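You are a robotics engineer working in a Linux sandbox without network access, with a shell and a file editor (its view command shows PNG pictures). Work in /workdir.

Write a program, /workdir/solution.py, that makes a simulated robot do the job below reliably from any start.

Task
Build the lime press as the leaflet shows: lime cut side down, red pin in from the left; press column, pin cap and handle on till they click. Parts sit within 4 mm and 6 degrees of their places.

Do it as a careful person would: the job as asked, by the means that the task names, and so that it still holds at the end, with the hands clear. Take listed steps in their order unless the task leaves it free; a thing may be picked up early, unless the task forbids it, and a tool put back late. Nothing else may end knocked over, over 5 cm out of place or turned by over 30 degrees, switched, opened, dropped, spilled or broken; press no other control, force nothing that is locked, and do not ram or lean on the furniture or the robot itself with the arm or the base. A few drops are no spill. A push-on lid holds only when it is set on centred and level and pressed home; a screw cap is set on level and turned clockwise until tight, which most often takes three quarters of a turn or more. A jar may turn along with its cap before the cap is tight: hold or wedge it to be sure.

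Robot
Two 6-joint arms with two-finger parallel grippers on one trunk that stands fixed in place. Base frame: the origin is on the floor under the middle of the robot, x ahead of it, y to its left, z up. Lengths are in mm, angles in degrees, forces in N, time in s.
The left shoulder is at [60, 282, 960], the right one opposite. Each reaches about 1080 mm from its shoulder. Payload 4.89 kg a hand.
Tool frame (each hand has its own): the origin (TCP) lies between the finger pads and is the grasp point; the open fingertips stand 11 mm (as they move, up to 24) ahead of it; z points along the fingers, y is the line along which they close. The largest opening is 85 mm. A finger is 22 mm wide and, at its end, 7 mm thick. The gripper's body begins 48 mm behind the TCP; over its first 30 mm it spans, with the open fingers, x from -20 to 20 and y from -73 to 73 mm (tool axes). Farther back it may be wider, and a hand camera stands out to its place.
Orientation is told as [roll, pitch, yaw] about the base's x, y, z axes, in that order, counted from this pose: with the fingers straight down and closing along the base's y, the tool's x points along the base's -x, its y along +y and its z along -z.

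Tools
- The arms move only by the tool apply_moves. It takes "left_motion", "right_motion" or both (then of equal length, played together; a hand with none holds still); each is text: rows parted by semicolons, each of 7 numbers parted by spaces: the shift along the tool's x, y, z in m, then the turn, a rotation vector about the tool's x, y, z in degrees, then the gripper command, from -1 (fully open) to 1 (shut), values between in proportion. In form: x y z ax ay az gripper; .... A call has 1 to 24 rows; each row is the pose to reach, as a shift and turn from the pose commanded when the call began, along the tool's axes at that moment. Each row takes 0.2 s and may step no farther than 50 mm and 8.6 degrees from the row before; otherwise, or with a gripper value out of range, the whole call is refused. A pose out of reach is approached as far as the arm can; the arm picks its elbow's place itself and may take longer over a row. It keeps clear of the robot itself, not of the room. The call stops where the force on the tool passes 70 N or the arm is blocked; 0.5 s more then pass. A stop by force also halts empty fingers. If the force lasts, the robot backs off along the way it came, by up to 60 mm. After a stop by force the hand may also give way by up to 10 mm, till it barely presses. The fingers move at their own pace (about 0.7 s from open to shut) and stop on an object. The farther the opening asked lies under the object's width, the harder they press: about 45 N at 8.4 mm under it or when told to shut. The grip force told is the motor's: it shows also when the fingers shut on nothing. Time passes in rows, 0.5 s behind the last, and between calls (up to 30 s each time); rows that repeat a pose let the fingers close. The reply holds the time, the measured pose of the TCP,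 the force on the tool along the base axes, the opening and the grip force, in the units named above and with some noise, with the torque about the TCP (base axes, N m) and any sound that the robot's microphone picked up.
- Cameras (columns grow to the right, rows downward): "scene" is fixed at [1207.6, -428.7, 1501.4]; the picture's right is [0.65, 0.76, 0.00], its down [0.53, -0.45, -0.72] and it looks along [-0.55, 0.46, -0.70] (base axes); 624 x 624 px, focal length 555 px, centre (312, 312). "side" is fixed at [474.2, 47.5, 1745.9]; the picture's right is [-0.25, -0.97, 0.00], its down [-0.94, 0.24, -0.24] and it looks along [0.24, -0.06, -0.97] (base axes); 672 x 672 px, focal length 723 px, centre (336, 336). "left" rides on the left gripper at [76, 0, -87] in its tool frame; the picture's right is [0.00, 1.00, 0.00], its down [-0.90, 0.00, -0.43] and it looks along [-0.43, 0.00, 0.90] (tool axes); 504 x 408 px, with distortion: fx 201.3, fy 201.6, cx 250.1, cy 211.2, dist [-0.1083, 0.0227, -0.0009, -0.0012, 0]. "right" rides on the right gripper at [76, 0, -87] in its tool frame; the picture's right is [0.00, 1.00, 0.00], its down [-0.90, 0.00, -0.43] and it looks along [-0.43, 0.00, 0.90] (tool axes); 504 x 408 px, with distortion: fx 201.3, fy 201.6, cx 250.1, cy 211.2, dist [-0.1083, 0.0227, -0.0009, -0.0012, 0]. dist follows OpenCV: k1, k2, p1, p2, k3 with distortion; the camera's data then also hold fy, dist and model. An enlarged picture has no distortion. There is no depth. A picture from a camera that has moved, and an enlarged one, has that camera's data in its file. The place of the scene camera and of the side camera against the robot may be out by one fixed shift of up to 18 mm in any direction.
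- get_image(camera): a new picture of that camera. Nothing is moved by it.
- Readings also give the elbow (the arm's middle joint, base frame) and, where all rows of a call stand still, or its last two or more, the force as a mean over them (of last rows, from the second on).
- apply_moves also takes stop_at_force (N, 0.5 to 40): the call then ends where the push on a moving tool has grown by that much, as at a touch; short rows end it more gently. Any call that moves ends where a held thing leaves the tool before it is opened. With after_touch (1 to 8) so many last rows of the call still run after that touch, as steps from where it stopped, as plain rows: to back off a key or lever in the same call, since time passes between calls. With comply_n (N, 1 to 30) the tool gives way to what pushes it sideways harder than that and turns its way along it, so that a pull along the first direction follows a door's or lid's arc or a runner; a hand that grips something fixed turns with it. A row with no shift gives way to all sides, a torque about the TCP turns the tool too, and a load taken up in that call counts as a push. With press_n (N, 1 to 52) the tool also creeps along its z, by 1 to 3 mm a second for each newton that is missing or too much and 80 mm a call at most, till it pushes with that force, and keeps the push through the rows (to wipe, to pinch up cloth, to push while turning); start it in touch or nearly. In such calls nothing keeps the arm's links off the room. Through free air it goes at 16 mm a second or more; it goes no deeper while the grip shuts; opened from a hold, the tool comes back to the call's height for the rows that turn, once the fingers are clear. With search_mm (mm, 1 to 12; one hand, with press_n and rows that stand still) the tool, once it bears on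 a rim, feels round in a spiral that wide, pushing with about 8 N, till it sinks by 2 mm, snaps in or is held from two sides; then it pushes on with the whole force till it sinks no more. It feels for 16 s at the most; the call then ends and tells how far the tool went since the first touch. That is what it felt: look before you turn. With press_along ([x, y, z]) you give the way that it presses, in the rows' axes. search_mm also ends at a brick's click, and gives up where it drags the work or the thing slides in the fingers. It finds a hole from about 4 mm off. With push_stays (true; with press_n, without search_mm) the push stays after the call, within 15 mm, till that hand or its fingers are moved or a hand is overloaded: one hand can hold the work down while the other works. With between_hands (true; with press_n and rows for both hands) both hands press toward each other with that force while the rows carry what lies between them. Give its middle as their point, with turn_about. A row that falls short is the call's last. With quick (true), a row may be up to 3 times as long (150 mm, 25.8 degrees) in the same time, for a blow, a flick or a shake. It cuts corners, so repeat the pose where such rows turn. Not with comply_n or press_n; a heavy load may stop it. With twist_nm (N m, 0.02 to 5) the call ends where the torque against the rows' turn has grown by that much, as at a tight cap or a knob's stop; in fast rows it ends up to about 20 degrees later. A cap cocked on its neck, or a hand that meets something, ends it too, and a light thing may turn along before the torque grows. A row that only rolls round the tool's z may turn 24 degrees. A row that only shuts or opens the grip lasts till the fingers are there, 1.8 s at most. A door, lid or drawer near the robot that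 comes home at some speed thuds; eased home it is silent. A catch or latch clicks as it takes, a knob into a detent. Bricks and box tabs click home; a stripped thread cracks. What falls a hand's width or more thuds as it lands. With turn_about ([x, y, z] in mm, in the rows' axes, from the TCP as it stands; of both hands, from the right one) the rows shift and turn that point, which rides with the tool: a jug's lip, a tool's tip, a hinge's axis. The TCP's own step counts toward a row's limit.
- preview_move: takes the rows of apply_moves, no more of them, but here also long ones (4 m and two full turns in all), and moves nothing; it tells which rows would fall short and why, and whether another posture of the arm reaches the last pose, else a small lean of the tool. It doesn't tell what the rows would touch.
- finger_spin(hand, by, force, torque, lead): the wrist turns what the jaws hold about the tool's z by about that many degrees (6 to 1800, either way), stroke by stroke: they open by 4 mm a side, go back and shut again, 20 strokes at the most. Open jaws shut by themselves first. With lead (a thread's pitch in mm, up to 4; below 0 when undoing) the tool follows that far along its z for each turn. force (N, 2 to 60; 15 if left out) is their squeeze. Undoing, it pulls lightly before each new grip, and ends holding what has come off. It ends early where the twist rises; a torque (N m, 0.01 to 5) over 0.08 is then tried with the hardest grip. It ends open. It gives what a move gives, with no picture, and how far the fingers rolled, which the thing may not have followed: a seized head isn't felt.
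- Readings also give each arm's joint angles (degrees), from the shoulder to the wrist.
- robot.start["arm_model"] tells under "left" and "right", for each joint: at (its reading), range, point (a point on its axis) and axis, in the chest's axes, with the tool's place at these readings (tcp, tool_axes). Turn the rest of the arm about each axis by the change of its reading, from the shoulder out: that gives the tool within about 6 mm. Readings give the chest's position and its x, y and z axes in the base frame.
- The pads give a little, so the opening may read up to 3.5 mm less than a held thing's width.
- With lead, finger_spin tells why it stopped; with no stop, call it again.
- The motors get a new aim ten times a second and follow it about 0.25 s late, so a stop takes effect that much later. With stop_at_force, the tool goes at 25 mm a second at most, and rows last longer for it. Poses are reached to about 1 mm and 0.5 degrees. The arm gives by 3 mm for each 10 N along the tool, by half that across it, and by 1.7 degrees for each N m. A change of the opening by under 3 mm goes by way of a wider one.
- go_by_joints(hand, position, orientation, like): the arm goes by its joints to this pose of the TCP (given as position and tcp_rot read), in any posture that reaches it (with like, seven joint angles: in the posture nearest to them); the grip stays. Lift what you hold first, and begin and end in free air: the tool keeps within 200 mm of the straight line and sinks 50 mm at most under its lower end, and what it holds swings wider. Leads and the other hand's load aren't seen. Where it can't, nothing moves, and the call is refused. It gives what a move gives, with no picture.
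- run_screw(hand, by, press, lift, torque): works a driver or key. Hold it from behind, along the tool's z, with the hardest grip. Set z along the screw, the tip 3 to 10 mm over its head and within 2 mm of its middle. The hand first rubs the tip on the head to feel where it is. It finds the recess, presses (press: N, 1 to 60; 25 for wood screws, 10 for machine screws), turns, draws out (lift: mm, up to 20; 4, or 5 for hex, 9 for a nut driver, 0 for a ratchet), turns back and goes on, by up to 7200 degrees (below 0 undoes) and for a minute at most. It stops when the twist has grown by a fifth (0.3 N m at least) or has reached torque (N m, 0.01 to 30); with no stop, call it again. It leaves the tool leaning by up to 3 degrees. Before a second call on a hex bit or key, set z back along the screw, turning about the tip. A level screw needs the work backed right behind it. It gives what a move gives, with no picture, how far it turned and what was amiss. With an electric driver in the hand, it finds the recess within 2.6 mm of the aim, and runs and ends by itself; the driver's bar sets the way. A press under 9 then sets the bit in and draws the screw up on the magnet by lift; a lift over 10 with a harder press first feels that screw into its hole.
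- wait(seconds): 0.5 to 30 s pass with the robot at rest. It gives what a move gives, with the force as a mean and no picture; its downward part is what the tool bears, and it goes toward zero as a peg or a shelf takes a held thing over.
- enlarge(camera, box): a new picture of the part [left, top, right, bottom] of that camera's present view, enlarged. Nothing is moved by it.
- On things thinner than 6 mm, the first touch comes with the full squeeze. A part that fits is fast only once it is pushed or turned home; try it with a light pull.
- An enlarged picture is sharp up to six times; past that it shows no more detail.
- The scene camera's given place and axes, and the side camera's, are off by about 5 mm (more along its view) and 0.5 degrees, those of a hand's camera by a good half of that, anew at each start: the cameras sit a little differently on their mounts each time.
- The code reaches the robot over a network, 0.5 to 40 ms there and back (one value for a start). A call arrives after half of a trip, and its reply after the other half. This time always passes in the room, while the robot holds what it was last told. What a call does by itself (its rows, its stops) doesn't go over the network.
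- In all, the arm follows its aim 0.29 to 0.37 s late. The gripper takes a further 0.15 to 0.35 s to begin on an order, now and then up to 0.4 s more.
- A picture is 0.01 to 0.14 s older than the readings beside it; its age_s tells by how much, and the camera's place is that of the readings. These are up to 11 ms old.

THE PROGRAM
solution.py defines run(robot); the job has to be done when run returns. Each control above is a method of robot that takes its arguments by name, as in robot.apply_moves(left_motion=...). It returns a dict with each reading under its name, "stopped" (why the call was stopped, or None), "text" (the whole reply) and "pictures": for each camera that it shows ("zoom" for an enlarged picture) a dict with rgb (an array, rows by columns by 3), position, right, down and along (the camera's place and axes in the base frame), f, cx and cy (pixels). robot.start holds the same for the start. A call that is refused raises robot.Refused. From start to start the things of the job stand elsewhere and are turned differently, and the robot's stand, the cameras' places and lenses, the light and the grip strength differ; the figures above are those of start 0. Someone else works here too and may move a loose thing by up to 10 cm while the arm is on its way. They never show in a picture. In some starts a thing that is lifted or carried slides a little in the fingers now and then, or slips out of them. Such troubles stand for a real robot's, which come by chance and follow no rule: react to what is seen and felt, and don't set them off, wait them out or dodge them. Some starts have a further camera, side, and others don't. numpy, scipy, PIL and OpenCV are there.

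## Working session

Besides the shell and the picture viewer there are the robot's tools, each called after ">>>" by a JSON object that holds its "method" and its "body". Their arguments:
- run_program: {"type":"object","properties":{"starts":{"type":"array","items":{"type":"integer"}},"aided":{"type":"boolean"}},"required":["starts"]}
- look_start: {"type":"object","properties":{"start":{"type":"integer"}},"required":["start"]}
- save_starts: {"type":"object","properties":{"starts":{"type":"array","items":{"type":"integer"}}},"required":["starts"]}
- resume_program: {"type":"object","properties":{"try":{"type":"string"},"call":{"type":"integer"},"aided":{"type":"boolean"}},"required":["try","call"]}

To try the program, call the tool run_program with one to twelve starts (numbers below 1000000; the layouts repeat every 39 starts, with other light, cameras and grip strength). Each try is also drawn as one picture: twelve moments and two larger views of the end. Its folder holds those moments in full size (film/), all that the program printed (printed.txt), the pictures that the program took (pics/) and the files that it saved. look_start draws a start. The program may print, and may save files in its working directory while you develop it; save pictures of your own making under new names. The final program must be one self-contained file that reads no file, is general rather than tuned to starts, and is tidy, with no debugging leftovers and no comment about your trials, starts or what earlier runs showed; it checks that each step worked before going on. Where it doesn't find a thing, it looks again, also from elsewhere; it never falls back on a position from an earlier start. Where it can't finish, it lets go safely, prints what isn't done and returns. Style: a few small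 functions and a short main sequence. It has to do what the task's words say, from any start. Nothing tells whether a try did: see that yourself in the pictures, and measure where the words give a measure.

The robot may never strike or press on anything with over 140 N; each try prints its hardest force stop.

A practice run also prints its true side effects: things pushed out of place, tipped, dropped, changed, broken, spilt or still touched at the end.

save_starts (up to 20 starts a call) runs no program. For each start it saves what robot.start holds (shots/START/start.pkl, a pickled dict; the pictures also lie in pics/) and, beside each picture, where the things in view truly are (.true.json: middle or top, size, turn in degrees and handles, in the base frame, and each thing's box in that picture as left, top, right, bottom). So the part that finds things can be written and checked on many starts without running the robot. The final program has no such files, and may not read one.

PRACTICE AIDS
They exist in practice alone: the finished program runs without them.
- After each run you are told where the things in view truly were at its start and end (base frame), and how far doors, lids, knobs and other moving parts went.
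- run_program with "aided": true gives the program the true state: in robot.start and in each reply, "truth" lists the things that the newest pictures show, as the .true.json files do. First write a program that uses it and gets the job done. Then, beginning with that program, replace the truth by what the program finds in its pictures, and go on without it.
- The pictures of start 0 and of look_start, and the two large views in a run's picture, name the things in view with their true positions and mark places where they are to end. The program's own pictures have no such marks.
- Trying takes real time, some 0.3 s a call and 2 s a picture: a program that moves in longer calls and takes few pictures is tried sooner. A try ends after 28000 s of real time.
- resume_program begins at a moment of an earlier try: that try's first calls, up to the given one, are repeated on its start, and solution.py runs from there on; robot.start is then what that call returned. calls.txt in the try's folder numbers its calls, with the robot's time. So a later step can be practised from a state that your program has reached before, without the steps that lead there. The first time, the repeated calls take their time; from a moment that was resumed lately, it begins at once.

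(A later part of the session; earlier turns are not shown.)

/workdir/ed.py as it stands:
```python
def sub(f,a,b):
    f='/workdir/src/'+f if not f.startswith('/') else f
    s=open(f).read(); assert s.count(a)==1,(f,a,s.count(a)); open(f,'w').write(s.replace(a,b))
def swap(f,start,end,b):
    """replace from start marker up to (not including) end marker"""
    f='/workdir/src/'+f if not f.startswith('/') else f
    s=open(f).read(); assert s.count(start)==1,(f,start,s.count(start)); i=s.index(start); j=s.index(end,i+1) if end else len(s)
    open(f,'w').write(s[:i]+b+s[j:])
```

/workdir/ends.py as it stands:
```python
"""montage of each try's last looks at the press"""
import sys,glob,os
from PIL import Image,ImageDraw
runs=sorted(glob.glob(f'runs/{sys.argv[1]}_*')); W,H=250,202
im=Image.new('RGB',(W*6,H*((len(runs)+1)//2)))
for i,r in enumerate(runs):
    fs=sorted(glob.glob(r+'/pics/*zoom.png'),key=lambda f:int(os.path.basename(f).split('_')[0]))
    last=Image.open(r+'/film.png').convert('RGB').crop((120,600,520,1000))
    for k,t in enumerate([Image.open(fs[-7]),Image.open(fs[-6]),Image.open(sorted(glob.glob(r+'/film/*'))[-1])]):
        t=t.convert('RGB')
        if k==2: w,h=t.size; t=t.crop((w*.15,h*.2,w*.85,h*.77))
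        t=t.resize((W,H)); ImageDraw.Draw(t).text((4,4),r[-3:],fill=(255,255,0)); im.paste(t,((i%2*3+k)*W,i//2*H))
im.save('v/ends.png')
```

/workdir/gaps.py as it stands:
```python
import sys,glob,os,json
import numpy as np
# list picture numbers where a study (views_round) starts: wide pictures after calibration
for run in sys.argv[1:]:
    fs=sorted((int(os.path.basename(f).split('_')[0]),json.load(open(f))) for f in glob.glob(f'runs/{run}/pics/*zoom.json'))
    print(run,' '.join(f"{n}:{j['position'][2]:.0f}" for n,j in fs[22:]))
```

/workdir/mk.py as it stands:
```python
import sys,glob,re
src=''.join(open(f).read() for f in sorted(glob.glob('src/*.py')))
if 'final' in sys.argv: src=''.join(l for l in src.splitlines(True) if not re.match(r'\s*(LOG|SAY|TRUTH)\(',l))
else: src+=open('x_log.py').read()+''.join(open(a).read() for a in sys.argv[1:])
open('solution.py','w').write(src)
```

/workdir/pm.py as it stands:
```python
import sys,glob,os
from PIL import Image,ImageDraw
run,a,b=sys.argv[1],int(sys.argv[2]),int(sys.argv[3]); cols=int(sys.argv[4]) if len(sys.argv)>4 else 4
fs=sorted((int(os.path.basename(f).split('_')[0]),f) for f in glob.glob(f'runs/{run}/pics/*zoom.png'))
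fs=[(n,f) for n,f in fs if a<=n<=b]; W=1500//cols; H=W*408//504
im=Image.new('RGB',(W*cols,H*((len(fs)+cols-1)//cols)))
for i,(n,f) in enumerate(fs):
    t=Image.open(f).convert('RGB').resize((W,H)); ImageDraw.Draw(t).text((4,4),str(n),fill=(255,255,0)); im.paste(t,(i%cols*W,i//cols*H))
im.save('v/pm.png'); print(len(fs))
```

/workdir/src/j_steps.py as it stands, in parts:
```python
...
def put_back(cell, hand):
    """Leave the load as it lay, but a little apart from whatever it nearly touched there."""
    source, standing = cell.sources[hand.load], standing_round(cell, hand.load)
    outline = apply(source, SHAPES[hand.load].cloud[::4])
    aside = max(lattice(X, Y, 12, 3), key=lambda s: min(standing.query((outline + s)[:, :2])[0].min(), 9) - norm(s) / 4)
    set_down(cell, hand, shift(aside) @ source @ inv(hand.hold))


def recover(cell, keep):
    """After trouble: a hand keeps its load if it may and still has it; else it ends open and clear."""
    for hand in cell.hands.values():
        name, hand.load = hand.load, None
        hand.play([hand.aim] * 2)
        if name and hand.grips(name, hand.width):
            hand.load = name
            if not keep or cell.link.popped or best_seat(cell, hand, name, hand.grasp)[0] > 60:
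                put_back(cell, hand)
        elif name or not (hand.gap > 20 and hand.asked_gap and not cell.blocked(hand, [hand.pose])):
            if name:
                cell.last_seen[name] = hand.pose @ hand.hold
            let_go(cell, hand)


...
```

View /workdir/v/ends.png

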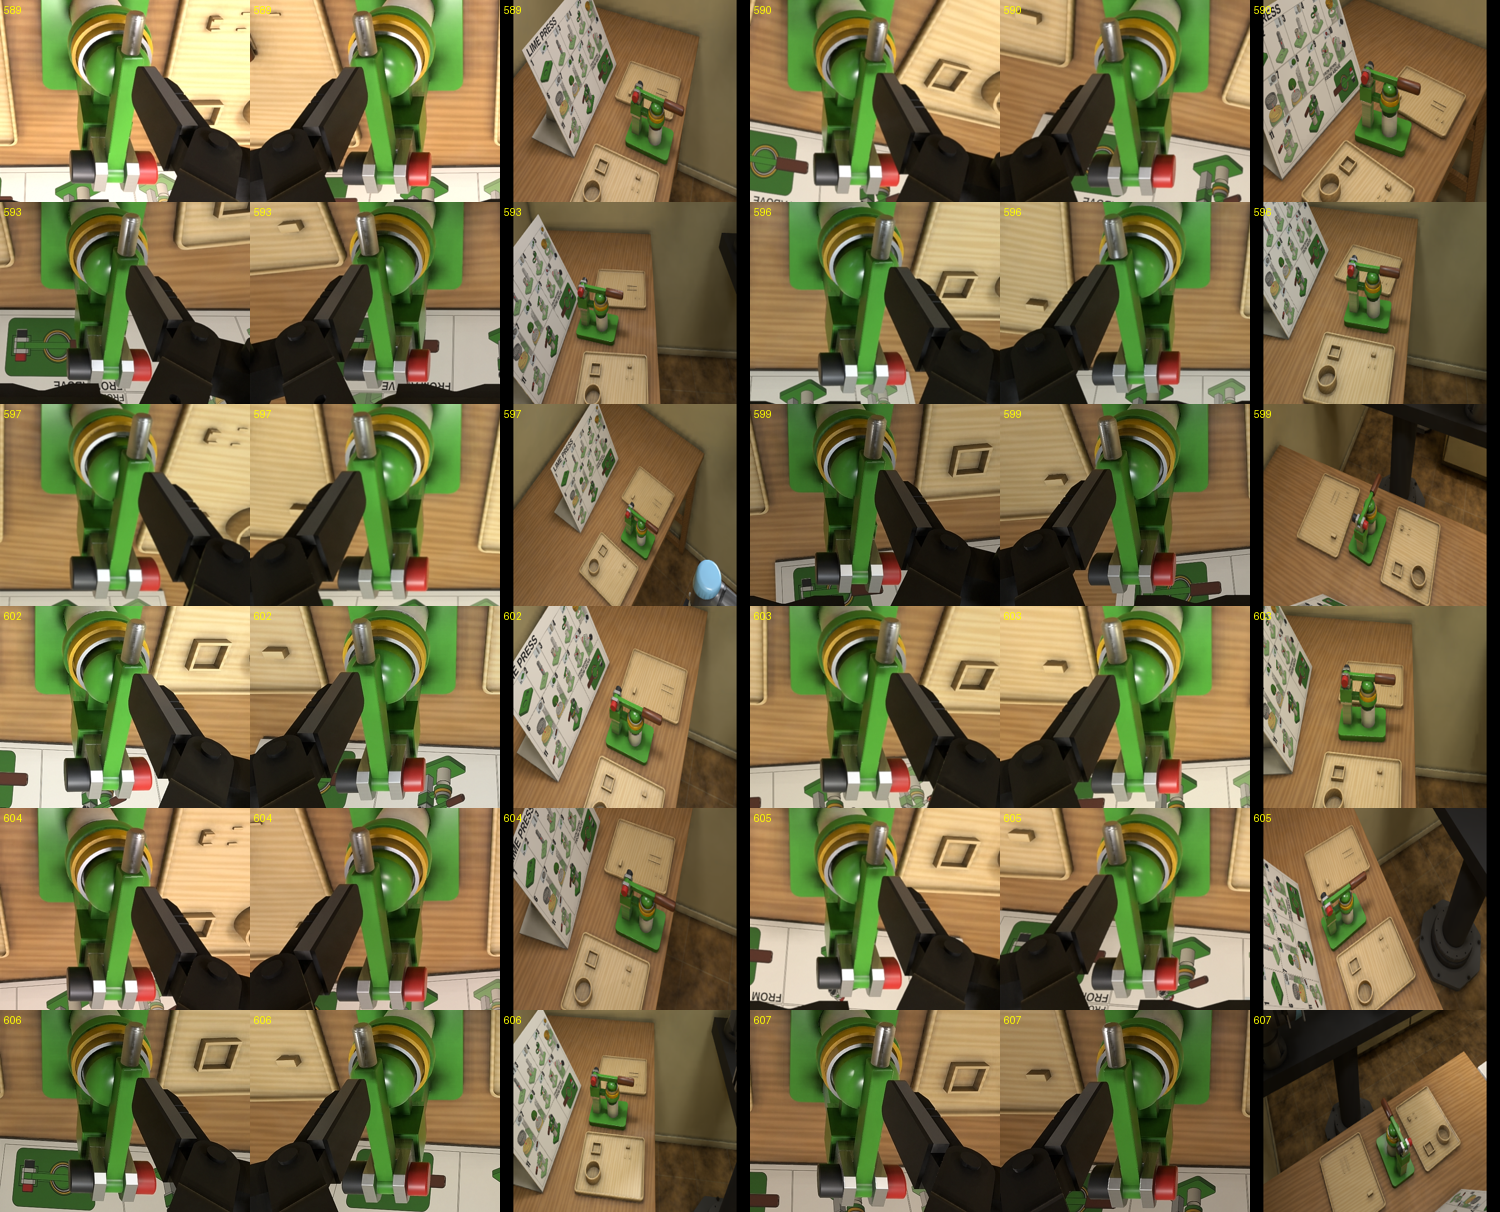

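View /workdir/v/pm.png

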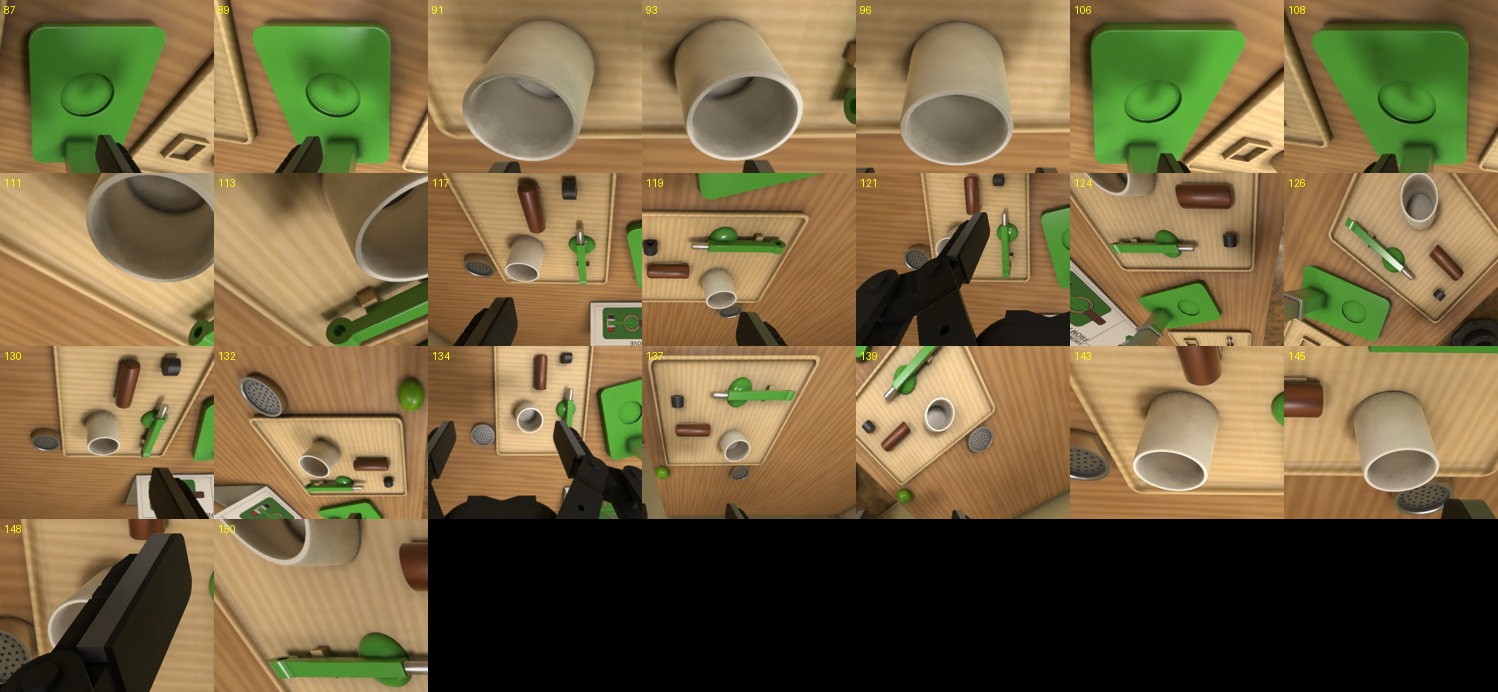

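```bash
cd /workdir && cat > /tmp/p.py <<'E'
from ed import *
sub('j_steps.py','''    for hand in cell.hands.values():
        with contextlib.suppress(Trouble):
            if hand.load:
                put_back(cell, hand)
        with contextlib.suppress(Trouble):
''','''    regardless = contextlib.suppress(Trouble, cell.link.robot.Refused)
    for hand in cell.hands.values():
        with regardless:
            if hand.load:
                put_back(cell, hand)
        with regardless:
''')
E
python3 - < /tmp/p.py; python3 mk.py final && python3 lint.py && cp solution.py old/final_050.py
```

```text
2008 lines; long: []
used once: ['run']
undefined: set()
unused in edges {'most', 'screens', 'eye'}
longest: [(26, '__init__'), (25, 'push_home'), (25, 'find_fallen'), (22, 'fit_together'), (20, 'approach'), (19, 'slide_base'), (19, 'plan_relay'), (19, 'candidates')]
leftovers: []
```

>>> {"method": "run_program", "body": {"starts": [608,609,610,611,613,614,615,616,617,618,619,620]}}

```text
start 608: the program ran to its end; ended at 578 s after 331 calls; force stops 0; side effects: none; picture: runs/050_start608/film.png
truly, at the start (base frame, mm): press base middle [772.0, -4.0, 749.0], turned -90.0 degrees; juice beaker middle [738.0, -200.0, 771.0], turned -122.0 degrees; ring bracket middle [664.0, 250.0, 762.0], turned -90.0 degrees; press funnel middle [834.0, 340.0, 757.0], turned 140.0 degrees; press strainer middle [718.0, -363.0, 748.0], turned 95.0 degrees; key lime half middle [819.0, -329.0, 751.0], turned -42.0 degrees; press lever middle [751.0, -125.0, 759.0], turned -90.0 degrees; pivot pin middle [652.0, 161.0, 756.0], turned 90.0 degrees; press column middle [701.0, 167.0, 817.0], turned -75.0 degrees; pin cap middle [624.0, -135.0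, 756.0], turned 94.0 degrees; lever handle middle [652.0, -185.0, 757.0], turned -90.0 degrees; left press parts tray middle [712.0, 210.0, 754.0], turned -90.0 degrees; right press parts tray middle [712.0, -180.0, 748.0], turned -90.0 degrees
truly, at the end (base frame, mm): press base middle [772.0, -4.0, 749.0], turned -90.0 degrees; juice beaker middle [752.0, -4.0, 778.0], turned -121.0 degrees; ring bracket middle [784.0, -5.0, 838.0], turned -90.0 degrees; press funnel middle [753.0, -4.0, 826.0], turned 30.0 degrees; press strainer middle [753.0, -4.0, 843.0], turned 155.0 degrees; key lime half middle [753.0, -4.0, 857.0], turned -28.0 degrees; press lever middle [771.0, -5.0, 873.0], turned -90.0 degrees; pivot pin middle [827.0, -3.0, 879.0], turned -150.0 degrees; press column middle [827.0, -5.0, 818.0], turned -90.0 degrees; pin cap middle [827.0, -28.0, 879.0], turned -9.0 degrees; lever handle middle [693.0, -5.0, 875.0], turned -90.0 degrees
The press is built.

start 609: the program ran to its end; ended at 603 s after 347 calls; force stops 0; side effects: none; picture: runs/050_start609/film.png
truly, at the start (base frame, mm): press base middle [733.0, -36.0, 749.0], turned -86.0 degrees; juice beaker middle [765.0, -382.0, 766.0], turned -133.0 degrees; ring bracket middle [664.0, 200.0, 762.0], turned -90.0 degrees; press funnel middle [865.0, 151.0, 757.0], turned -68.0 degrees; press strainer middle [722.0, -275.0, 753.0], turned -90.0 degrees; key lime half middle [570.0, -355.0, 751.0], turned -86.0 degrees; press lever middle [751.0, -175.0, 759.0], turned -90.0 degrees; pivot pin middle [652.0, 111.0, 756.0], turned 90.0 degrees; press column middle [717.0, 283.0, 812.0], turned -45.0 degrees; pin cap middle [624.0, -185.0, 756.0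], turned 93.0 degrees; lever handle middle [652.0, -235.0, 757.0], turned -90.0 degrees; left press parts tray middle [712.0, 160.0, 754.0], turned -90.0 degrees; right press parts tray middle [712.0, -230.0, 748.0], turned -90.0 degrees
truly, at the end (base frame, mm): press base middle [733.0, -36.0, 749.0], turned -86.0 degrees; juice beaker middle [713.0, -38.0, 778.0], turned -114.0 degrees; ring bracket middle [744.0, -35.0, 838.0], turned -86.0 degrees; press funnel middle [713.0, -36.0, 826.0], turned -109.0 degrees; press strainer middle [713.0, -37.0, 843.0], turned -72.0 degrees; key lime half middle [713.0, -37.0, 857.0], turned -82.0 degrees; press lever middle [731.0, -36.0, 873.0], turned -86.0 degrees; pivot pin middle [788.0, -30.0, 878.0], turned -160.0 degrees; press column middle [787.0, -32.0, 818.0], turned -86.0 degrees; pin cap middle [789.0, -55.0, 879.0], turned -162.0 degrees; lever handle middle [653.0, -41.0, 875.0], turned -86.0 degrees
The press is built.

start 610: the program ran to its end; ended at 934 s after 511 calls; force stops 0; side effects: none; picture: runs/050_start610/film.png
truly, at the start (base frame, mm): press base middle [736.0, 25.0, 749.0], turned -86.0 degrees; juice beaker middle [573.0, -42.0, 766.0], turned 120.0 degrees; ring bracket middle [664.0, 250.0, 762.0], turned -90.0 degrees; press funnel middle [779.0, 351.0, 756.0], turned 0.0 degrees; press strainer middle [901.0, -207.0, 748.0], turned -178.0 degrees; key lime half middle [562.0, 34.0, 751.0], turned 89.0 degrees; press lever middle [751.0, -125.0, 759.0], turned -90.0 degrees; pivot pin middle [652.0, 161.0, 756.0], turned 90.0 degrees; press column middle [819.0, 179.0, 817.0], turned 5.0 degrees; pin cap middle [624.0, -135.0, 756.0],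 turned 92.0 degrees; lever handle middle [652.0, -185.0, 757.0], turned -90.0 degrees; left press parts tray middle [712.0, 210.0, 754.0], turned -90.0 degrees; right press parts tray middle [712.0, -180.0, 748.0], turned -90.0 degrees; lime press leaflet middle [1029.0, 82.0, 873.0], turned -80.0 degrees
truly, at the end (base frame, mm): press base middle [736.0, 25.0, 749.0], turned -86.0 degrees; juice beaker middle [717.0, 23.0, 778.0], turned 94.0 degrees; ring bracket middle [748.0, 26.0, 838.0], turned -87.0 degrees; press funnel middle [717.0, 24.0, 826.0], turned -33.0 degrees; press strainer middle [717.0, 24.0, 843.0], turned -177.0 degrees; key lime half middle [717.0, 24.0, 857.0], turned 91.0 degrees; press lever middle [735.0, 26.0, 873.0], turned -87.0 degrees; pivot pin middle [792.0, 30.0, 878.0], turned 3.0 degrees; press column middle [791.0, 28.0, 818.0], turned -87.0 degrees; pin cap middle [793.0, 5.0, 879.0], turned -143.0 degrees; lever handle middle [657.0, 22.0, 875.0], turned -87.0 degrees
Trouble: the strainer has slipped from the right hand.
Trouble: the lever is no longer where it was.
Trouble: the pin has slipped from the left hand.
The press is built.

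start 611: the program ran to its end; ended at 829 s after 447 calls; force stops 0; side effects: none; picture: runs/050_start611/film.png
truly, at the start (base frame, mm): press base middle [779.0, 15.0, 749.0], turned -95.0 degrees; juice beaker middle [780.0, -191.0, 771.0], turned -99.0 degrees; ring bracket middle [714.0, 250.0, 762.0], turned -90.0 degrees; press funnel middle [800.0, 354.0, 756.0], turned 146.0 degrees; press strainer middle [604.0, -32.0, 748.0], turned -109.0 degrees; key lime half middle [733.0, -356.0, 751.0], turned -15.0 degrees; press lever middle [801.0, -125.0, 759.0], turned -90.0 degrees; pivot pin middle [702.0, 161.0, 756.0], turned 90.0 degrees; press column middle [917.0, 323.0, 812.0], turned -176.0 degrees; pin cap middle [674.0, -135.0, 756.0], turned 93.0 degrees; lever handle middle [702.0, -185.0, 757.0], turned -90.0 degrees; left press parts tray middle [762.0, 210.0, 754.0], turned -90.0 degrees; right press parts tray middle [763.0, -181.0, 748.0], turned -90.0 degrees
truly, at the end (base frame, mm): press base middle [779.0, 15.0, 749.0], turned -95.0 degrees; juice beaker middle [759.0, 18.0, 778.0], turned -101.0 degrees; ring bracket middle [791.0, 15.0, 838.0], turned -96.0 degrees; press funnel middle [759.0, 19.0, 826.0], turned 123.0 degrees; press strainer middle [760.0, 18.0, 843.0], turned -102.0 degrees; key lime half middle [760.0, 18.0, 857.0], turned 53.0 degrees; press lever middle [777.0, 16.0, 873.0], turned -96.0 degrees; pivot pin middle [834.0, 12.0, 878.0], turned -87.0 degrees; press column middle [834.0, 10.0, 818.0], turned -96.0 degrees; pin cap middle [832.0, -13.0, 878.0], turned -178.0 degrees; lever handle middle [700.0, 24.0, 875.0], turned -97.0 degrees
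Trouble: the lever has slipped from the right hand.
Trouble: the handle has slipped from the right hand.
The press is built.

start 613: the program ran to its end; ended at 596 s after 335 calls; force stops 0; side effects: none; picture: runs/050_start613/film.png
truly, at the start (base frame, mm): press base middle [696.0, 19.0, 749.0], turned -87.0 degrees; juice beaker middle [807.0, -234.0, 771.0], turned -17.0 degrees; ring bracket middle [664.0, 250.0, 762.0], turned -90.0 degrees; press funnel middle [871.0, 43.0, 756.0], turned -73.0 degrees; press strainer middle [733.0, -328.0, 748.0], turned 35.0 degrees; key lime half middle [594.0, -318.0, 751.0], turned 165.0 degrees; press lever middle [751.0, -125.0, 759.0], turned -90.0 degrees; pivot pin middle [652.0, 161.0, 756.0], turned 90.0 degrees; press column middle [819.0, 144.0, 817.0], turned 92.0 degrees; pin cap middle [624.0, -135.0, 756.0], turned 98.0 degrees; lever handle middle [652.0, -185.0, 757.0], turned -90.0 degrees; right press parts tray middle [712.0, -180.0, 748.0], turned -90.0 degrees; left press parts tray middle [712.0, 210.0, 754.0], turned -90.0 degrees
truly, at the end (base frame, mm): press base middle [697.0, 19.0, 749.0], turned -87.0 degrees; juice beaker middle [677.0, 18.0, 778.0], turned -14.0 degrees; ring bracket middle [708.0, 20.0, 838.0], turned -87.0 degrees; press funnel middle [677.0, 19.0, 826.0], turned -71.0 degrees; press strainer middle [677.0, 18.0, 843.0], turned 67.0 degrees; key lime half middle [677.0, 18.0, 857.0], turned -178.0 degrees; press lever middle [695.0, 19.0, 873.0], turned -88.0 degrees; pivot pin middle [752.0, 23.0, 878.0], turned -140.0 degrees; press column middle [751.0, 22.0, 818.0], turned 93.0 degrees; pin cap middle [753.0, -2.0, 878.0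], turned -172.0 degrees; lever handle middle [617.0, 16.0, 875.0], turned -88.0 degrees
The press is built.

start 614: the program ran to its end; ended at 561 s after 331 calls; force stops 0; side effects: none; picture: runs/050_start614/film.png
truly, at the start (base frame, mm): press base middle [768.0, 30.0, 749.0], turned -88.0 degrees; juice beaker middle [829.0, -333.0, 766.0], turned 178.0 degrees; ring bracket middle [714.0, 250.0, 762.0], turned -90.0 degrees; press funnel middle [869.0, 288.0, 762.0], turned -73.0 degrees; press strainer middle [947.0, -294.0, 748.0], turned -7.0 degrees; key lime half middle [655.0, -347.0, 751.0], turned -64.0 degrees; press lever middle [801.0, -125.0, 759.0], turned -90.0 degrees; pivot pin middle [702.0, 161.0, 756.0], turned 90.0 degrees; press column middle [921.0, 44.0, 812.0], turned -47.0 degrees; pin cap middle [674.0, -135.0, 756.0], turned 92.0 degrees; lever handle middle [702.0, -185.0, 757.0], turned -90.0 degrees; left press parts tray middle [762.0, 210.0, 754.0], turned -90.0 degrees; right press parts tray middle [762.0, -180.0, 748.0], turned -90.0 degrees
truly, at the end (base frame, mm): press base middle [768.0, 31.0, 749.0], turned -87.0 degrees; juice beaker middle [747.0, 30.0, 778.0], turned -179.0 degrees; ring bracket middle [779.0, 31.0, 838.0], turned -88.0 degrees; press funnel middle [748.0, 30.0, 826.0], turned -80.0 degrees; press strainer middle [748.0, 31.0, 843.0], turned 26.0 degrees; key lime half middle [748.0, 31.0, 857.0], turned -48.0 degrees; press lever middle [766.0, 31.0, 873.0], turned -88.0 degrees; pivot pin middle [823.0, 35.0, 878.0], turned -162.0 degrees; press column middle [823.0, 33.0, 818.0], turned -88.0 degrees; pin cap middle [824.0, 10.0, 879.0], turned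 -136.0 degrees; lever handle middle [688.0, 29.0, 875.0], turned -88.0 degrees
The press is built.

start 615: the program ran to its end; ended at 1326 s after 694 calls; force stops 0; side effects: none; picture: runs/050_start615/film.png
truly, at the start (base frame, mm): press base middle [559.0, -82.0, 749.0], turned 102.0 degrees; juice beaker middle [605.0, -464.0, 766.0], turned 20.0 degrees; ring bracket middle [608.0, 280.0, 757.0], turned 119.0 degrees; press funnel middle [769.0, 9.0, 757.0], turned -55.0 degrees; press strainer middle [785.0, -287.0, 748.0], turned 116.0 degrees; key lime half middle [643.0, -318.0, 756.0], turned -177.0 degrees; press lever middle [651.0, -225.0, 759.0], turned -90.0 degrees; pivot pin middle [552.0, 61.0, 756.0], turned 90.0 degrees; press column middle [615.0, 83.0, 817.0], turned 129.0 degrees; pin cap middle [524.0, -235.0, 756.0], turned 93.0 degrees; lever handle middle [552.0, -285.0, 757.0], turned -90.0 degrees; left press parts tray middle [612.0, 110.0, 754.0], turned -90.0 degrees; right press parts tray middle [612.0, -280.0, 748.0], turned -90.0 degrees
truly, at the end (base frame, mm): press base middle [559.0, -80.0, 749.0], turned -91.0 degrees; juice beaker middle [539.0, -80.0, 778.0], turned 35.0 degrees; ring bracket middle [570.0, -80.0, 838.0], turned -91.0 degrees; press funnel middle [539.0, -80.0, 826.0], turned 28.0 degrees; press strainer middle [539.0, -81.0, 843.0], turned 144.0 degrees; key lime half middle [539.0, -80.0, 857.0], turned -41.0 degrees; press lever middle [557.0, -80.0, 873.0], turned -91.0 degrees; pivot pin middle [614.0, -79.0, 879.0], turned -132.0 degrees; press column middle [614.0, -81.0, 818.0], turned 89.0 degrees; pin cap middle [614.0, -104.0, 879.0], turned -125.0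 degrees; lever handle middle [479.0, -79.0, 875.0], turned -91.0 degrees; right press parts tray middle [612.0, -283.0, 748.0], turned -89.0 degrees
Trouble: the funnel has slipped from the right hand.
Trouble: the lime has slid too far into the hand.
Trouble: the lime has slipped from the right hand.
Trouble: the lime has slipped from the left hand.
The press is built.

start 616: the program ran to its end; ended at 615 s after 351 calls; force stops 0; side effects: none; picture: runs/050_start616/film.png
truly, at the start (base frame, mm): press base middle [805.0, -80.0, 749.0], turned 89.0 degrees; juice beaker middle [998.0, -365.0, 766.0], turned 0.0 degrees; ring bracket middle [764.0, 150.0, 762.0], turned -90.0 degrees; press funnel middle [974.0, 142.0, 757.0], turned 90.0 degrees; press strainer middle [866.0, -454.0, 748.0], turned 124.0 degrees; key lime half middle [776.0, -449.0, 751.0], turned -30.0 degrees; press lever middle [851.0, -225.0, 759.0], turned -90.0 degrees; pivot pin middle [752.0, 61.0, 756.0], turned 90.0 degrees; press column middle [809.0, 257.0, 812.0], turned 88.0 degrees; pin cap middle [724.0, -235.0, 756.0], turned 92.0 degrees; lever handle middle [752.0, -285.0, 757.0], turned -90.0 degrees; right press parts tray middle [812.0, -280.0, 748.0], turned -90.0 degrees; left press parts tray middle [812.0, 110.0, 754.0], turned -90.0 degrees
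truly, at the end (base frame, mm): press base middle [793.0, -81.0, 749.0], turned -91.0 degrees; juice beaker middle [773.0, -81.0, 778.0], turned 14.0 degrees; ring bracket middle [805.0, -81.0, 838.0], turned -91.0 degrees; press funnel middle [774.0, -80.0, 826.0], turned 60.0 degrees; press strainer middle [774.0, -80.0, 843.0], turned 151.0 degrees; key lime half middle [774.0, -80.0, 857.0], turned 12.0 degrees; press lever middle [792.0, -80.0, 873.0], turned -91.0 degrees; pivot pin middle [849.0, -80.0, 879.0], turned -1.0 degrees; press column middle [848.0, -82.0, 818.0], turned 89.0 degrees; pin cap middle [848.0, -105.0, 879.0], turned -180.0 degrees; lever handle middle [714.0, -79.0, 875.0], turned -91.0 degrees
The press is built.

start 617: the program ran to its end; ended at 962 s after 534 calls; force stops 0; side effects: none; picture: runs/050_start617/film.png
truly, at the start (base frame, mm): press base middle [706.0, 10.0, 749.0], turned 93.0 degrees; juice beaker middle [490.0, -341.0, 766.0], turned -9.0 degrees; ring bracket middle [564.0, 250.0, 762.0], turned -90.0 degrees; press funnel middle [760.0, 268.0, 757.0], turned 68.0 degrees; press strainer middle [802.0, -286.0, 748.0], turned 63.0 degrees; key lime half middle [684.0, -349.0, 751.0], turned -62.0 degrees; press lever middle [651.0, -125.0, 759.0], turned -90.0 degrees; pivot pin middle [552.0, 161.0, 756.0], turned 90.0 degrees; press column middle [772.0, 131.0, 812.0], turned 63.0 degrees; pin cap middle [524.0, -135.0, 756.0], turned 92.0 degrees; lever handle middle [552.0, -185.0, 757.0], turned -90.0 degrees; right press parts tray middle [612.0, -180.0, 748.0], turned -90.0 degrees; left press parts tray middle [612.0, 210.0, 754.0], turned -90.0 degrees
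truly, at the end (base frame, mm): press base middle [642.0, 12.0, 749.0], turned -89.0 degrees; juice beaker middle [623.0, 12.0, 778.0], turned 82.0 degrees; ring bracket middle [654.0, 13.0, 838.0], turned -89.0 degrees; press funnel middle [623.0, 13.0, 826.0], turned 87.0 degrees; press strainer middle [623.0, 13.0, 843.0], turned 94.0 degrees; key lime half middle [623.0, 13.0, 857.0], turned -46.0 degrees; press lever middle [640.0, 13.0, 873.0], turned -89.0 degrees; pivot pin middle [697.0, 15.0, 878.0], turned -169.0 degrees; press column middle [697.0, 13.0, 818.0], turned 91.0 degrees; pin cap middle [698.0, -10.0, 879.0], turned -24.0 degrees; lever handle middle [562.0, 11.0, 875.0], turned -89.0 degrees; left press parts tray middle [611.0, 214.0, 754.0], turned -90.0 degrees; right press parts tray middle [612.0, -181.0, 748.0], turned -90.0 degrees
Trouble: the base is no longer where it was.
Trouble: the funnel is no longer where it was.
The press is built.

start 618: the program ran to its end; ended at 700 s after 393 calls; force stops 0; side effects: none; picture: runs/050_start618/film.png
truly, at the start (base frame, mm): press base middle [851.0, -85.0, 749.0], turned -101.0 degrees; juice beaker middle [1028.0, -149.0, 766.0], turned -93.0 degrees; ring bracket middle [814.0, 150.0, 762.0], turned -90.0 degrees; press funnel middle [1022.0, 147.0, 757.0], turned 134.0 degrees; press strainer middle [740.0, -446.0, 748.0], turned -87.0 degrees; key lime half middle [882.0, -339.0, 756.0], turned 91.0 degrees; press lever middle [901.0, -225.0, 759.0], turned -90.0 degrees; pivot pin middle [802.0, 61.0, 756.0], turned 90.0 degrees; press column middle [873.0, 60.0, 817.0], turned 67.0 degrees; pin cap middle [774.0, -235.0, 756.0], turned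 93.0 degrees; lever handle middle [802.0, -285.0, 757.0], turned -90.0 degrees
truly, at the end (base frame, mm): press base middle [808.0, -85.0, 749.0], turned -100.0 degrees; juice beaker middle [788.0, -82.0, 778.0], turned -89.0 degrees; ring bracket middle [819.0, -87.0, 838.0], turned -100.0 degrees; press funnel middle [788.0, -82.0, 826.0], turned 113.0 degrees; press strainer middle [788.0, -82.0, 843.0], turned -52.0 degrees; key lime half middle [789.0, -82.0, 857.0], turned 52.0 degrees; press lever middle [806.0, -85.0, 873.0], turned -100.0 degrees; pivot pin middle [863.0, -93.0, 879.0], turned -17.0 degrees; press column middle [862.0, -94.0, 818.0], turned 80.0 degrees; pin cap middle [858.0, -117.0, 879.0], turned -164.0 degrees; lever handle middle [729.0, -72.0, 875.0], turned -100.0 degrees
Trouble: the cameras' views of the base do not agree.
The press is built.

start 619: the program ran to its end; ended at 724 s after 398 calls; force stops 0; side effects: none; picture: runs/050_start619/film.png
truly, at the start (base frame, mm): press base middle [810.0, 0.0, 749.0], turned -95.0 degrees; juice beaker middle [844.0, -225.0, 771.0], turned -90.0 degrees; ring bracket middle [714.0, 250.0, 762.0], turned -90.0 degrees; press funnel middle [649.0, 14.0, 756.0], turned 152.0 degrees; press strainer middle [766.0, -246.0, 753.0], turned -22.0 degrees; key lime half middle [711.0, -328.0, 751.0], turned 146.0 degrees; press lever middle [801.0, -125.0, 759.0], turned -90.0 degrees; pivot pin middle [702.0, 161.0, 756.0], turned 90.0 degrees; press column middle [928.0, 365.0, 812.0], turned -136.0 degrees; pin cap middle [674.0, -135.0, 756.0], turned 97.0 degrees; lever handle middle [702.0, -185.0, 757.0], turned -90.0 degrees; right press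 parts tray middle [762.0, -180.0, 748.0], turned -90.0 degrees; left press parts tray middle [762.0, 210.0, 754.0], turned -90.0 degrees
truly, at the end (base frame, mm): press base middle [810.0, 0.0, 749.0], turned -95.0 degrees; juice beaker middle [790.0, 2.0, 778.0], turned -71.0 degrees; ring bracket middle [822.0, -1.0, 838.0], turned -95.0 degrees; press funnel middle [790.0, 2.0, 826.0], turned 161.0 degrees; press strainer middle [790.0, 2.0, 843.0], turned 4.0 degrees; key lime half middle [790.0, 2.0, 857.0], turned -175.0 degrees; press lever middle [808.0, 1.0, 873.0], turned -94.0 degrees; pivot pin middle [865.0, -2.0, 878.0], turned -6.0 degrees; press column middle [865.0, -4.0, 818.0], turned -95.0 degrees; pin cap middle [863.0, -27.0, 878.0], turned 176.0 degrees; lever handle middle [730.0, 6.0, 875.0], turned -94.0 degrees
Trouble: the fingers missed the beaker.
The press is built.

start 620: the program ran to its end; ended at 910 s after 503 calls; force stops 0; side effects: none; picture: runs/050_start620/film.png
truly, at the start (base frame, mm): press base middle [732.0, -90.0, 749.0], turned -90.0 degrees; juice beaker middle [603.0, -119.0, 766.0], turned -180.0 degrees; ring bracket middle [664.0, 150.0, 762.0], turned -90.0 degrees; press funnel middle [741.0, 235.0, 756.0], turned 156.0 degrees; press strainer middle [786.0, -344.0, 753.0], turned 127.0 degrees; key lime half middle [559.0, -376.0, 751.0], turned 106.0 degrees; press lever middle [751.0, -225.0, 759.0], turned -90.0 degrees; pivot pin middle [652.0, 61.0, 756.0], turned 90.0 degrees; press column middle [560.0, 40.0, 812.0], turned -170.0 degrees; pin cap middle [624.0, -235.0, 756.0], turned 97.0 degrees; lever handle middle [652.0, -285.0, 757.0], turned -90.0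 degrees; right press parts tray middle [712.0, -280.0, 748.0], turned -90.0 degrees; left press parts tray middle [712.0, 110.0, 754.0], turned -90.0 degrees
truly, at the end (base frame, mm): press base middle [732.0, -90.0, 749.0], turned -90.0 degrees; juice beaker middle [712.0, -90.0, 778.0], turned 166.0 degrees; ring bracket middle [743.0, -90.0, 838.0], turned -89.0 degrees; press funnel middle [712.0, -89.0, 826.0], turned 126.0 degrees; press strainer middle [712.0, -89.0, 843.0], turned 151.0 degrees; key lime half middle [712.0, -89.0, 857.0], turned 135.0 degrees; press lever middle [730.0, -89.0, 873.0], turned -90.0 degrees; pivot pin middle [787.0, -87.0, 879.0], turned 0.0 degrees; press column middle [787.0, -89.0, 818.0], turned 91.0 degrees; pin cap middle [788.0, -112.0, 879.0], turned -65.0 degrees; lever handle middle [652.0, -90.0, 875.0], turned -90.0 degrees
Trouble: the strainer has slipped from the right hand.
Trouble: the lever has slipped from the right hand.
Trouble: the fingers met something on their way to the lever.
Trouble: the pin has slipped from the left hand.
The press is built.
```

```bash
cd /workdir; python3 ends.py 050; python3 pm.py 050_start619 84 135 7; sed -n 84,104p runs/050_start619/calls.txt; sed -n 84,100p runs/049_start590/calls.txt
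```

```text
17
84 156.8 s apply_moves
85 160.9 s apply_moves
86 160.9 s enlarge
87 163.2 s apply_moves
88 163.2 s enlarge
89 166.2 s apply_moves
90 166.2 s enlarge
91 168.5 s apply_moves
92 168.5 s enlarge
93 172.9 s apply_moves
94 177.6 s apply_moves
95 177.6 s enlarge
96 181.7 s apply_moves
97 181.7 s enlarge
98 185.8 s apply_moves
99 185.8 s enlarge
100 189.9 s apply_moves
101 189.9 s enlarge
102 192.8 s apply_moves
103 192.8 s enlarge
104 198.1 s apply_moves
84 157.6 s apply_moves
85 159.0 s apply_moves
86 162.9 s apply_moves
87 162.9 s enlarge
88 165.2 s apply_moves
89 165.2 s enlarge
90 168.1 s apply_moves
91 168.1 s enlarge
92 170.3 s apply_moves
93 170.3 s enlarge
94 174.9 s apply_moves
95 179.5 s apply_moves
96 179.5 s enlarge
97 183.6 s apply_moves
98 183.6 s enlarge
99 187.7 s apply_moves
100 187.7 s enlarge
```

View /workdir/v/ends.png

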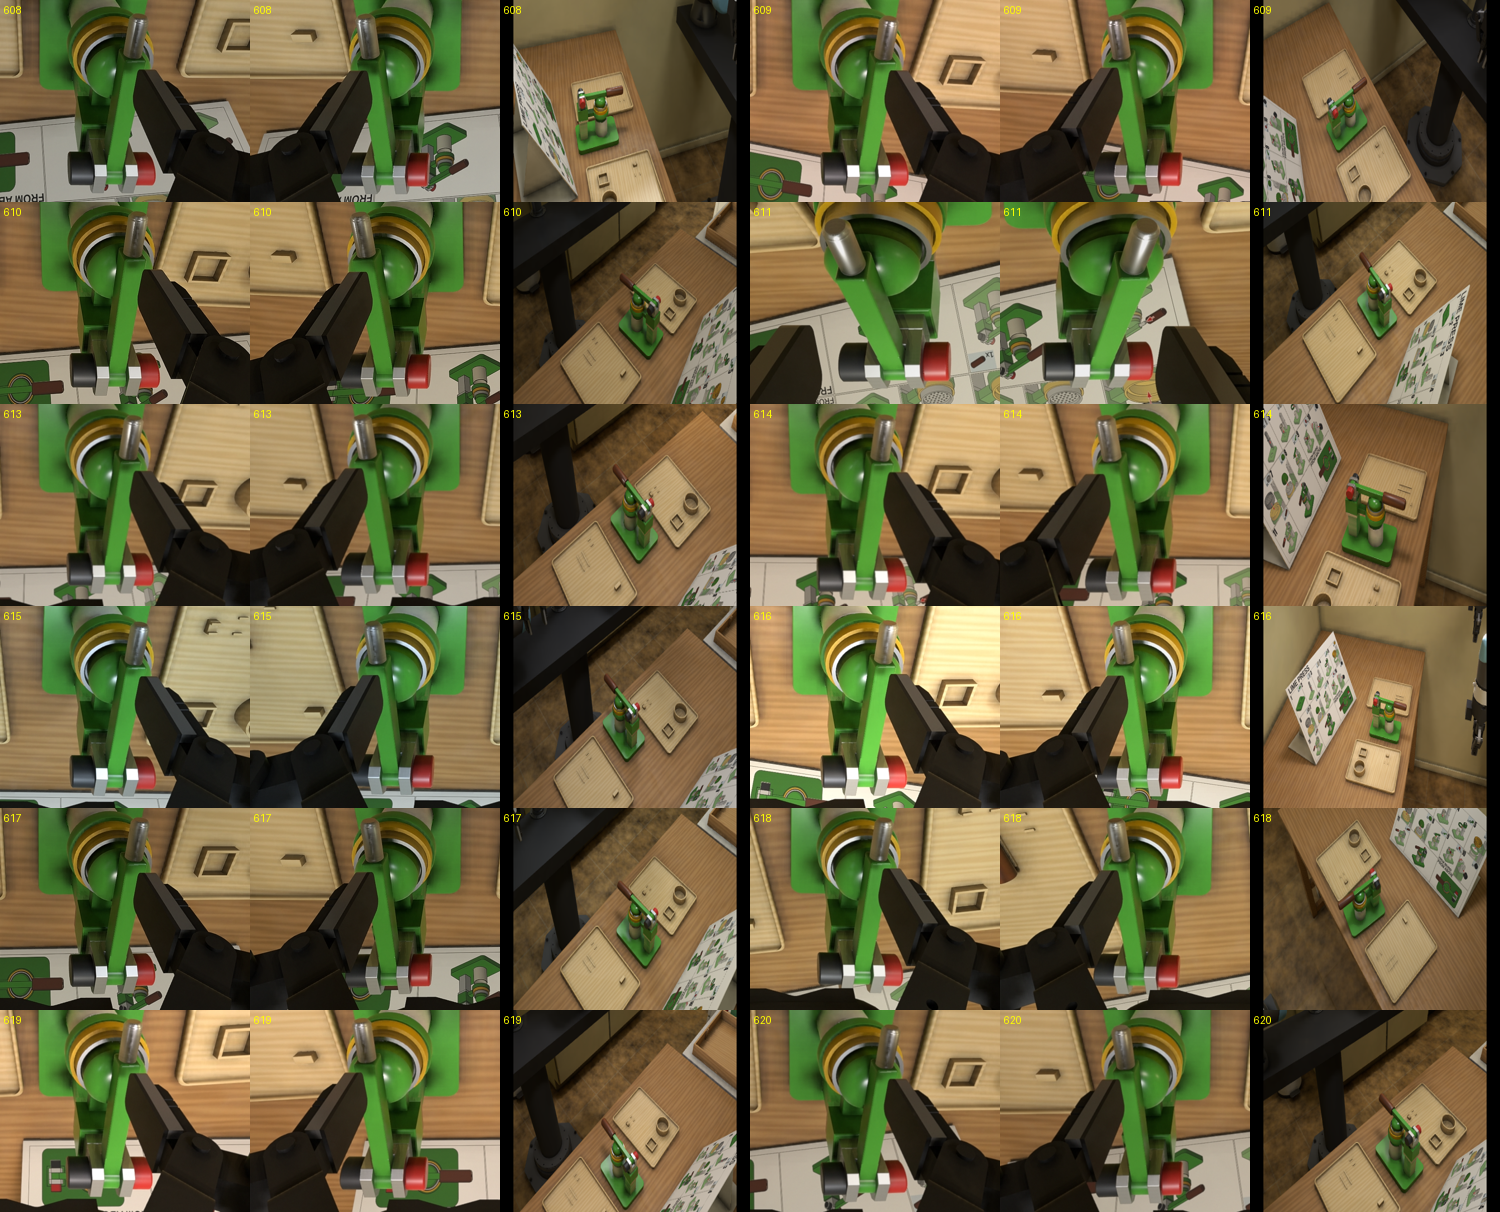

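View /workdir/v/pm.png

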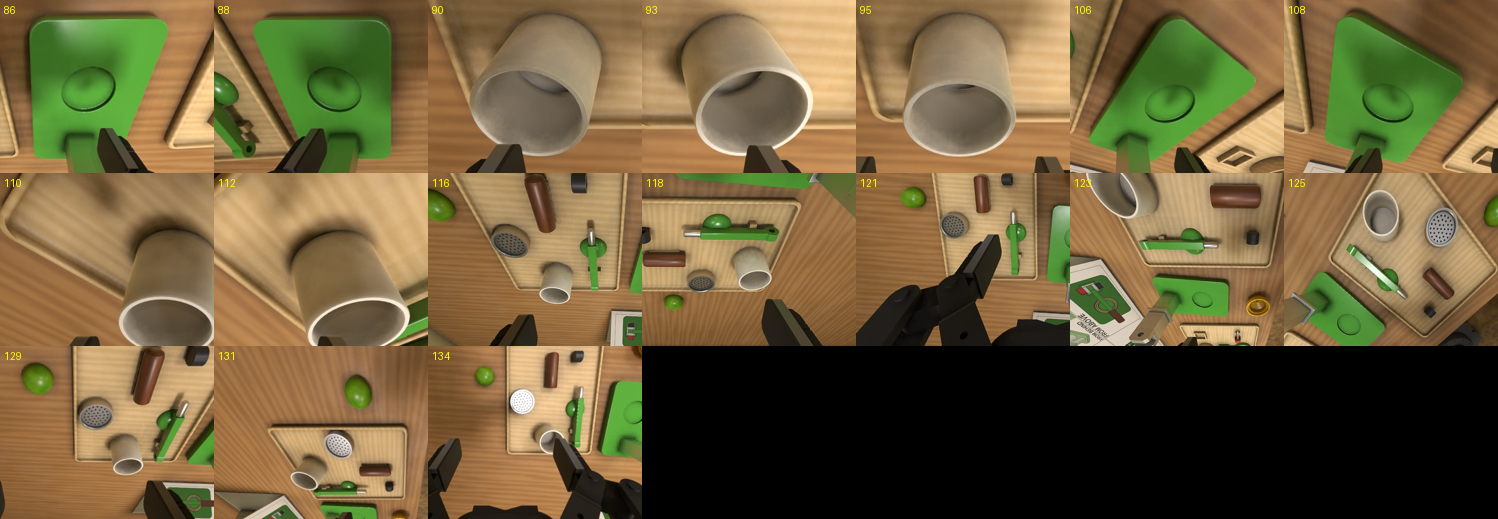

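```bash
cd /workdir && python3 pm.py 050_start618 22 112 8; cp v/pm.png v/a.png; python3 gaps.py 050_start615 | cut -c1-2000
```

```text
35
050_start615 54:915 57:917 60:860 79:925 82:925 84:978 86:981 89:1017 91:1015 93:1016 98:944 101:991 113:902 116:902 118:909 120:908 122:905 127:861 131:905 141:926 143:927 147:1039 149:1037 151:909 153:908 156:909 160:863 165:1028 180:1012 182:1012 184:930 187:930 189:920 191:921 195:930 197:930 199:919 201:920 203:925 208:880 218:992 220:1000 222:1048 224:1000 226:1032 230:993 232:1002 234:1050 236:1001 239:1033 242:971 244:972 247:949 249:950 251:923 253:935 255:927 259:882 263:938 275:950 278:952 280:981 282:980 284:904 286:903 288:902 292:857 296:971 303:990 305:989 307:985 310:985 312:898 314:897 316:900 320:855 323:973 333:990 335:1000 337:1047 340:1000 342:1031 345:992 347:1000 349:1048 351:999 353:1032 357:992 359:1000 361:1049 363:1000 365:1031 368:990 371:1000 373:1048 375:1000 377:1032 380:986 382:985 384:984 386:984 389:907 391:905 393:906 397:860 406:992 409:1000 411:1048 413:1000 415:1031 418:991 420:1000 422:1048 424:1000 426:1032 430:992 432:1001 434:1048 436:1000 438:1032 441:990 443:1000 445:1048 448:1000 450:1032 452:998 454:997 456:998 461:953 469:994 471:1001 473:1049 475:1002 477:1032 481:994 483:1002 485:1050 487:1002 489:1034 492:991 494:1001 496:1049 498:1000 501:1033 504:994 506:1002 508:1050 510:1001 512:1033 515:989 517:987 520:1001 523:1000 525:923 527:910 529:910 533:865 541:992 543:1000 545:1049 547:1001 549:1032 553:992 555:1001 557:1049 559:1002 561:1033 564:990 566:999 568:1049 570:1000 572:1032 576:992 578:1002 580:1050 582:1002 584:1034 587:988 589:987 592:959 594:956 596:871 598:874 603:1006 605:1008 607:927 609:923 611:919 615:876 618:1003 627:1022 629:1023 631:1031 633:1031 635:915 637:914 639:914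 644:869 647:1020 654:1024 656:1024 659:977 661:978 663:858 665:857 667:860 671:817 674:937 683:977 685:976 688:966 690:965 692:861 694:861 696:862 700:817 703:939 725:999 727:999 729:904 731:905 733:905 737:862 740:977
```

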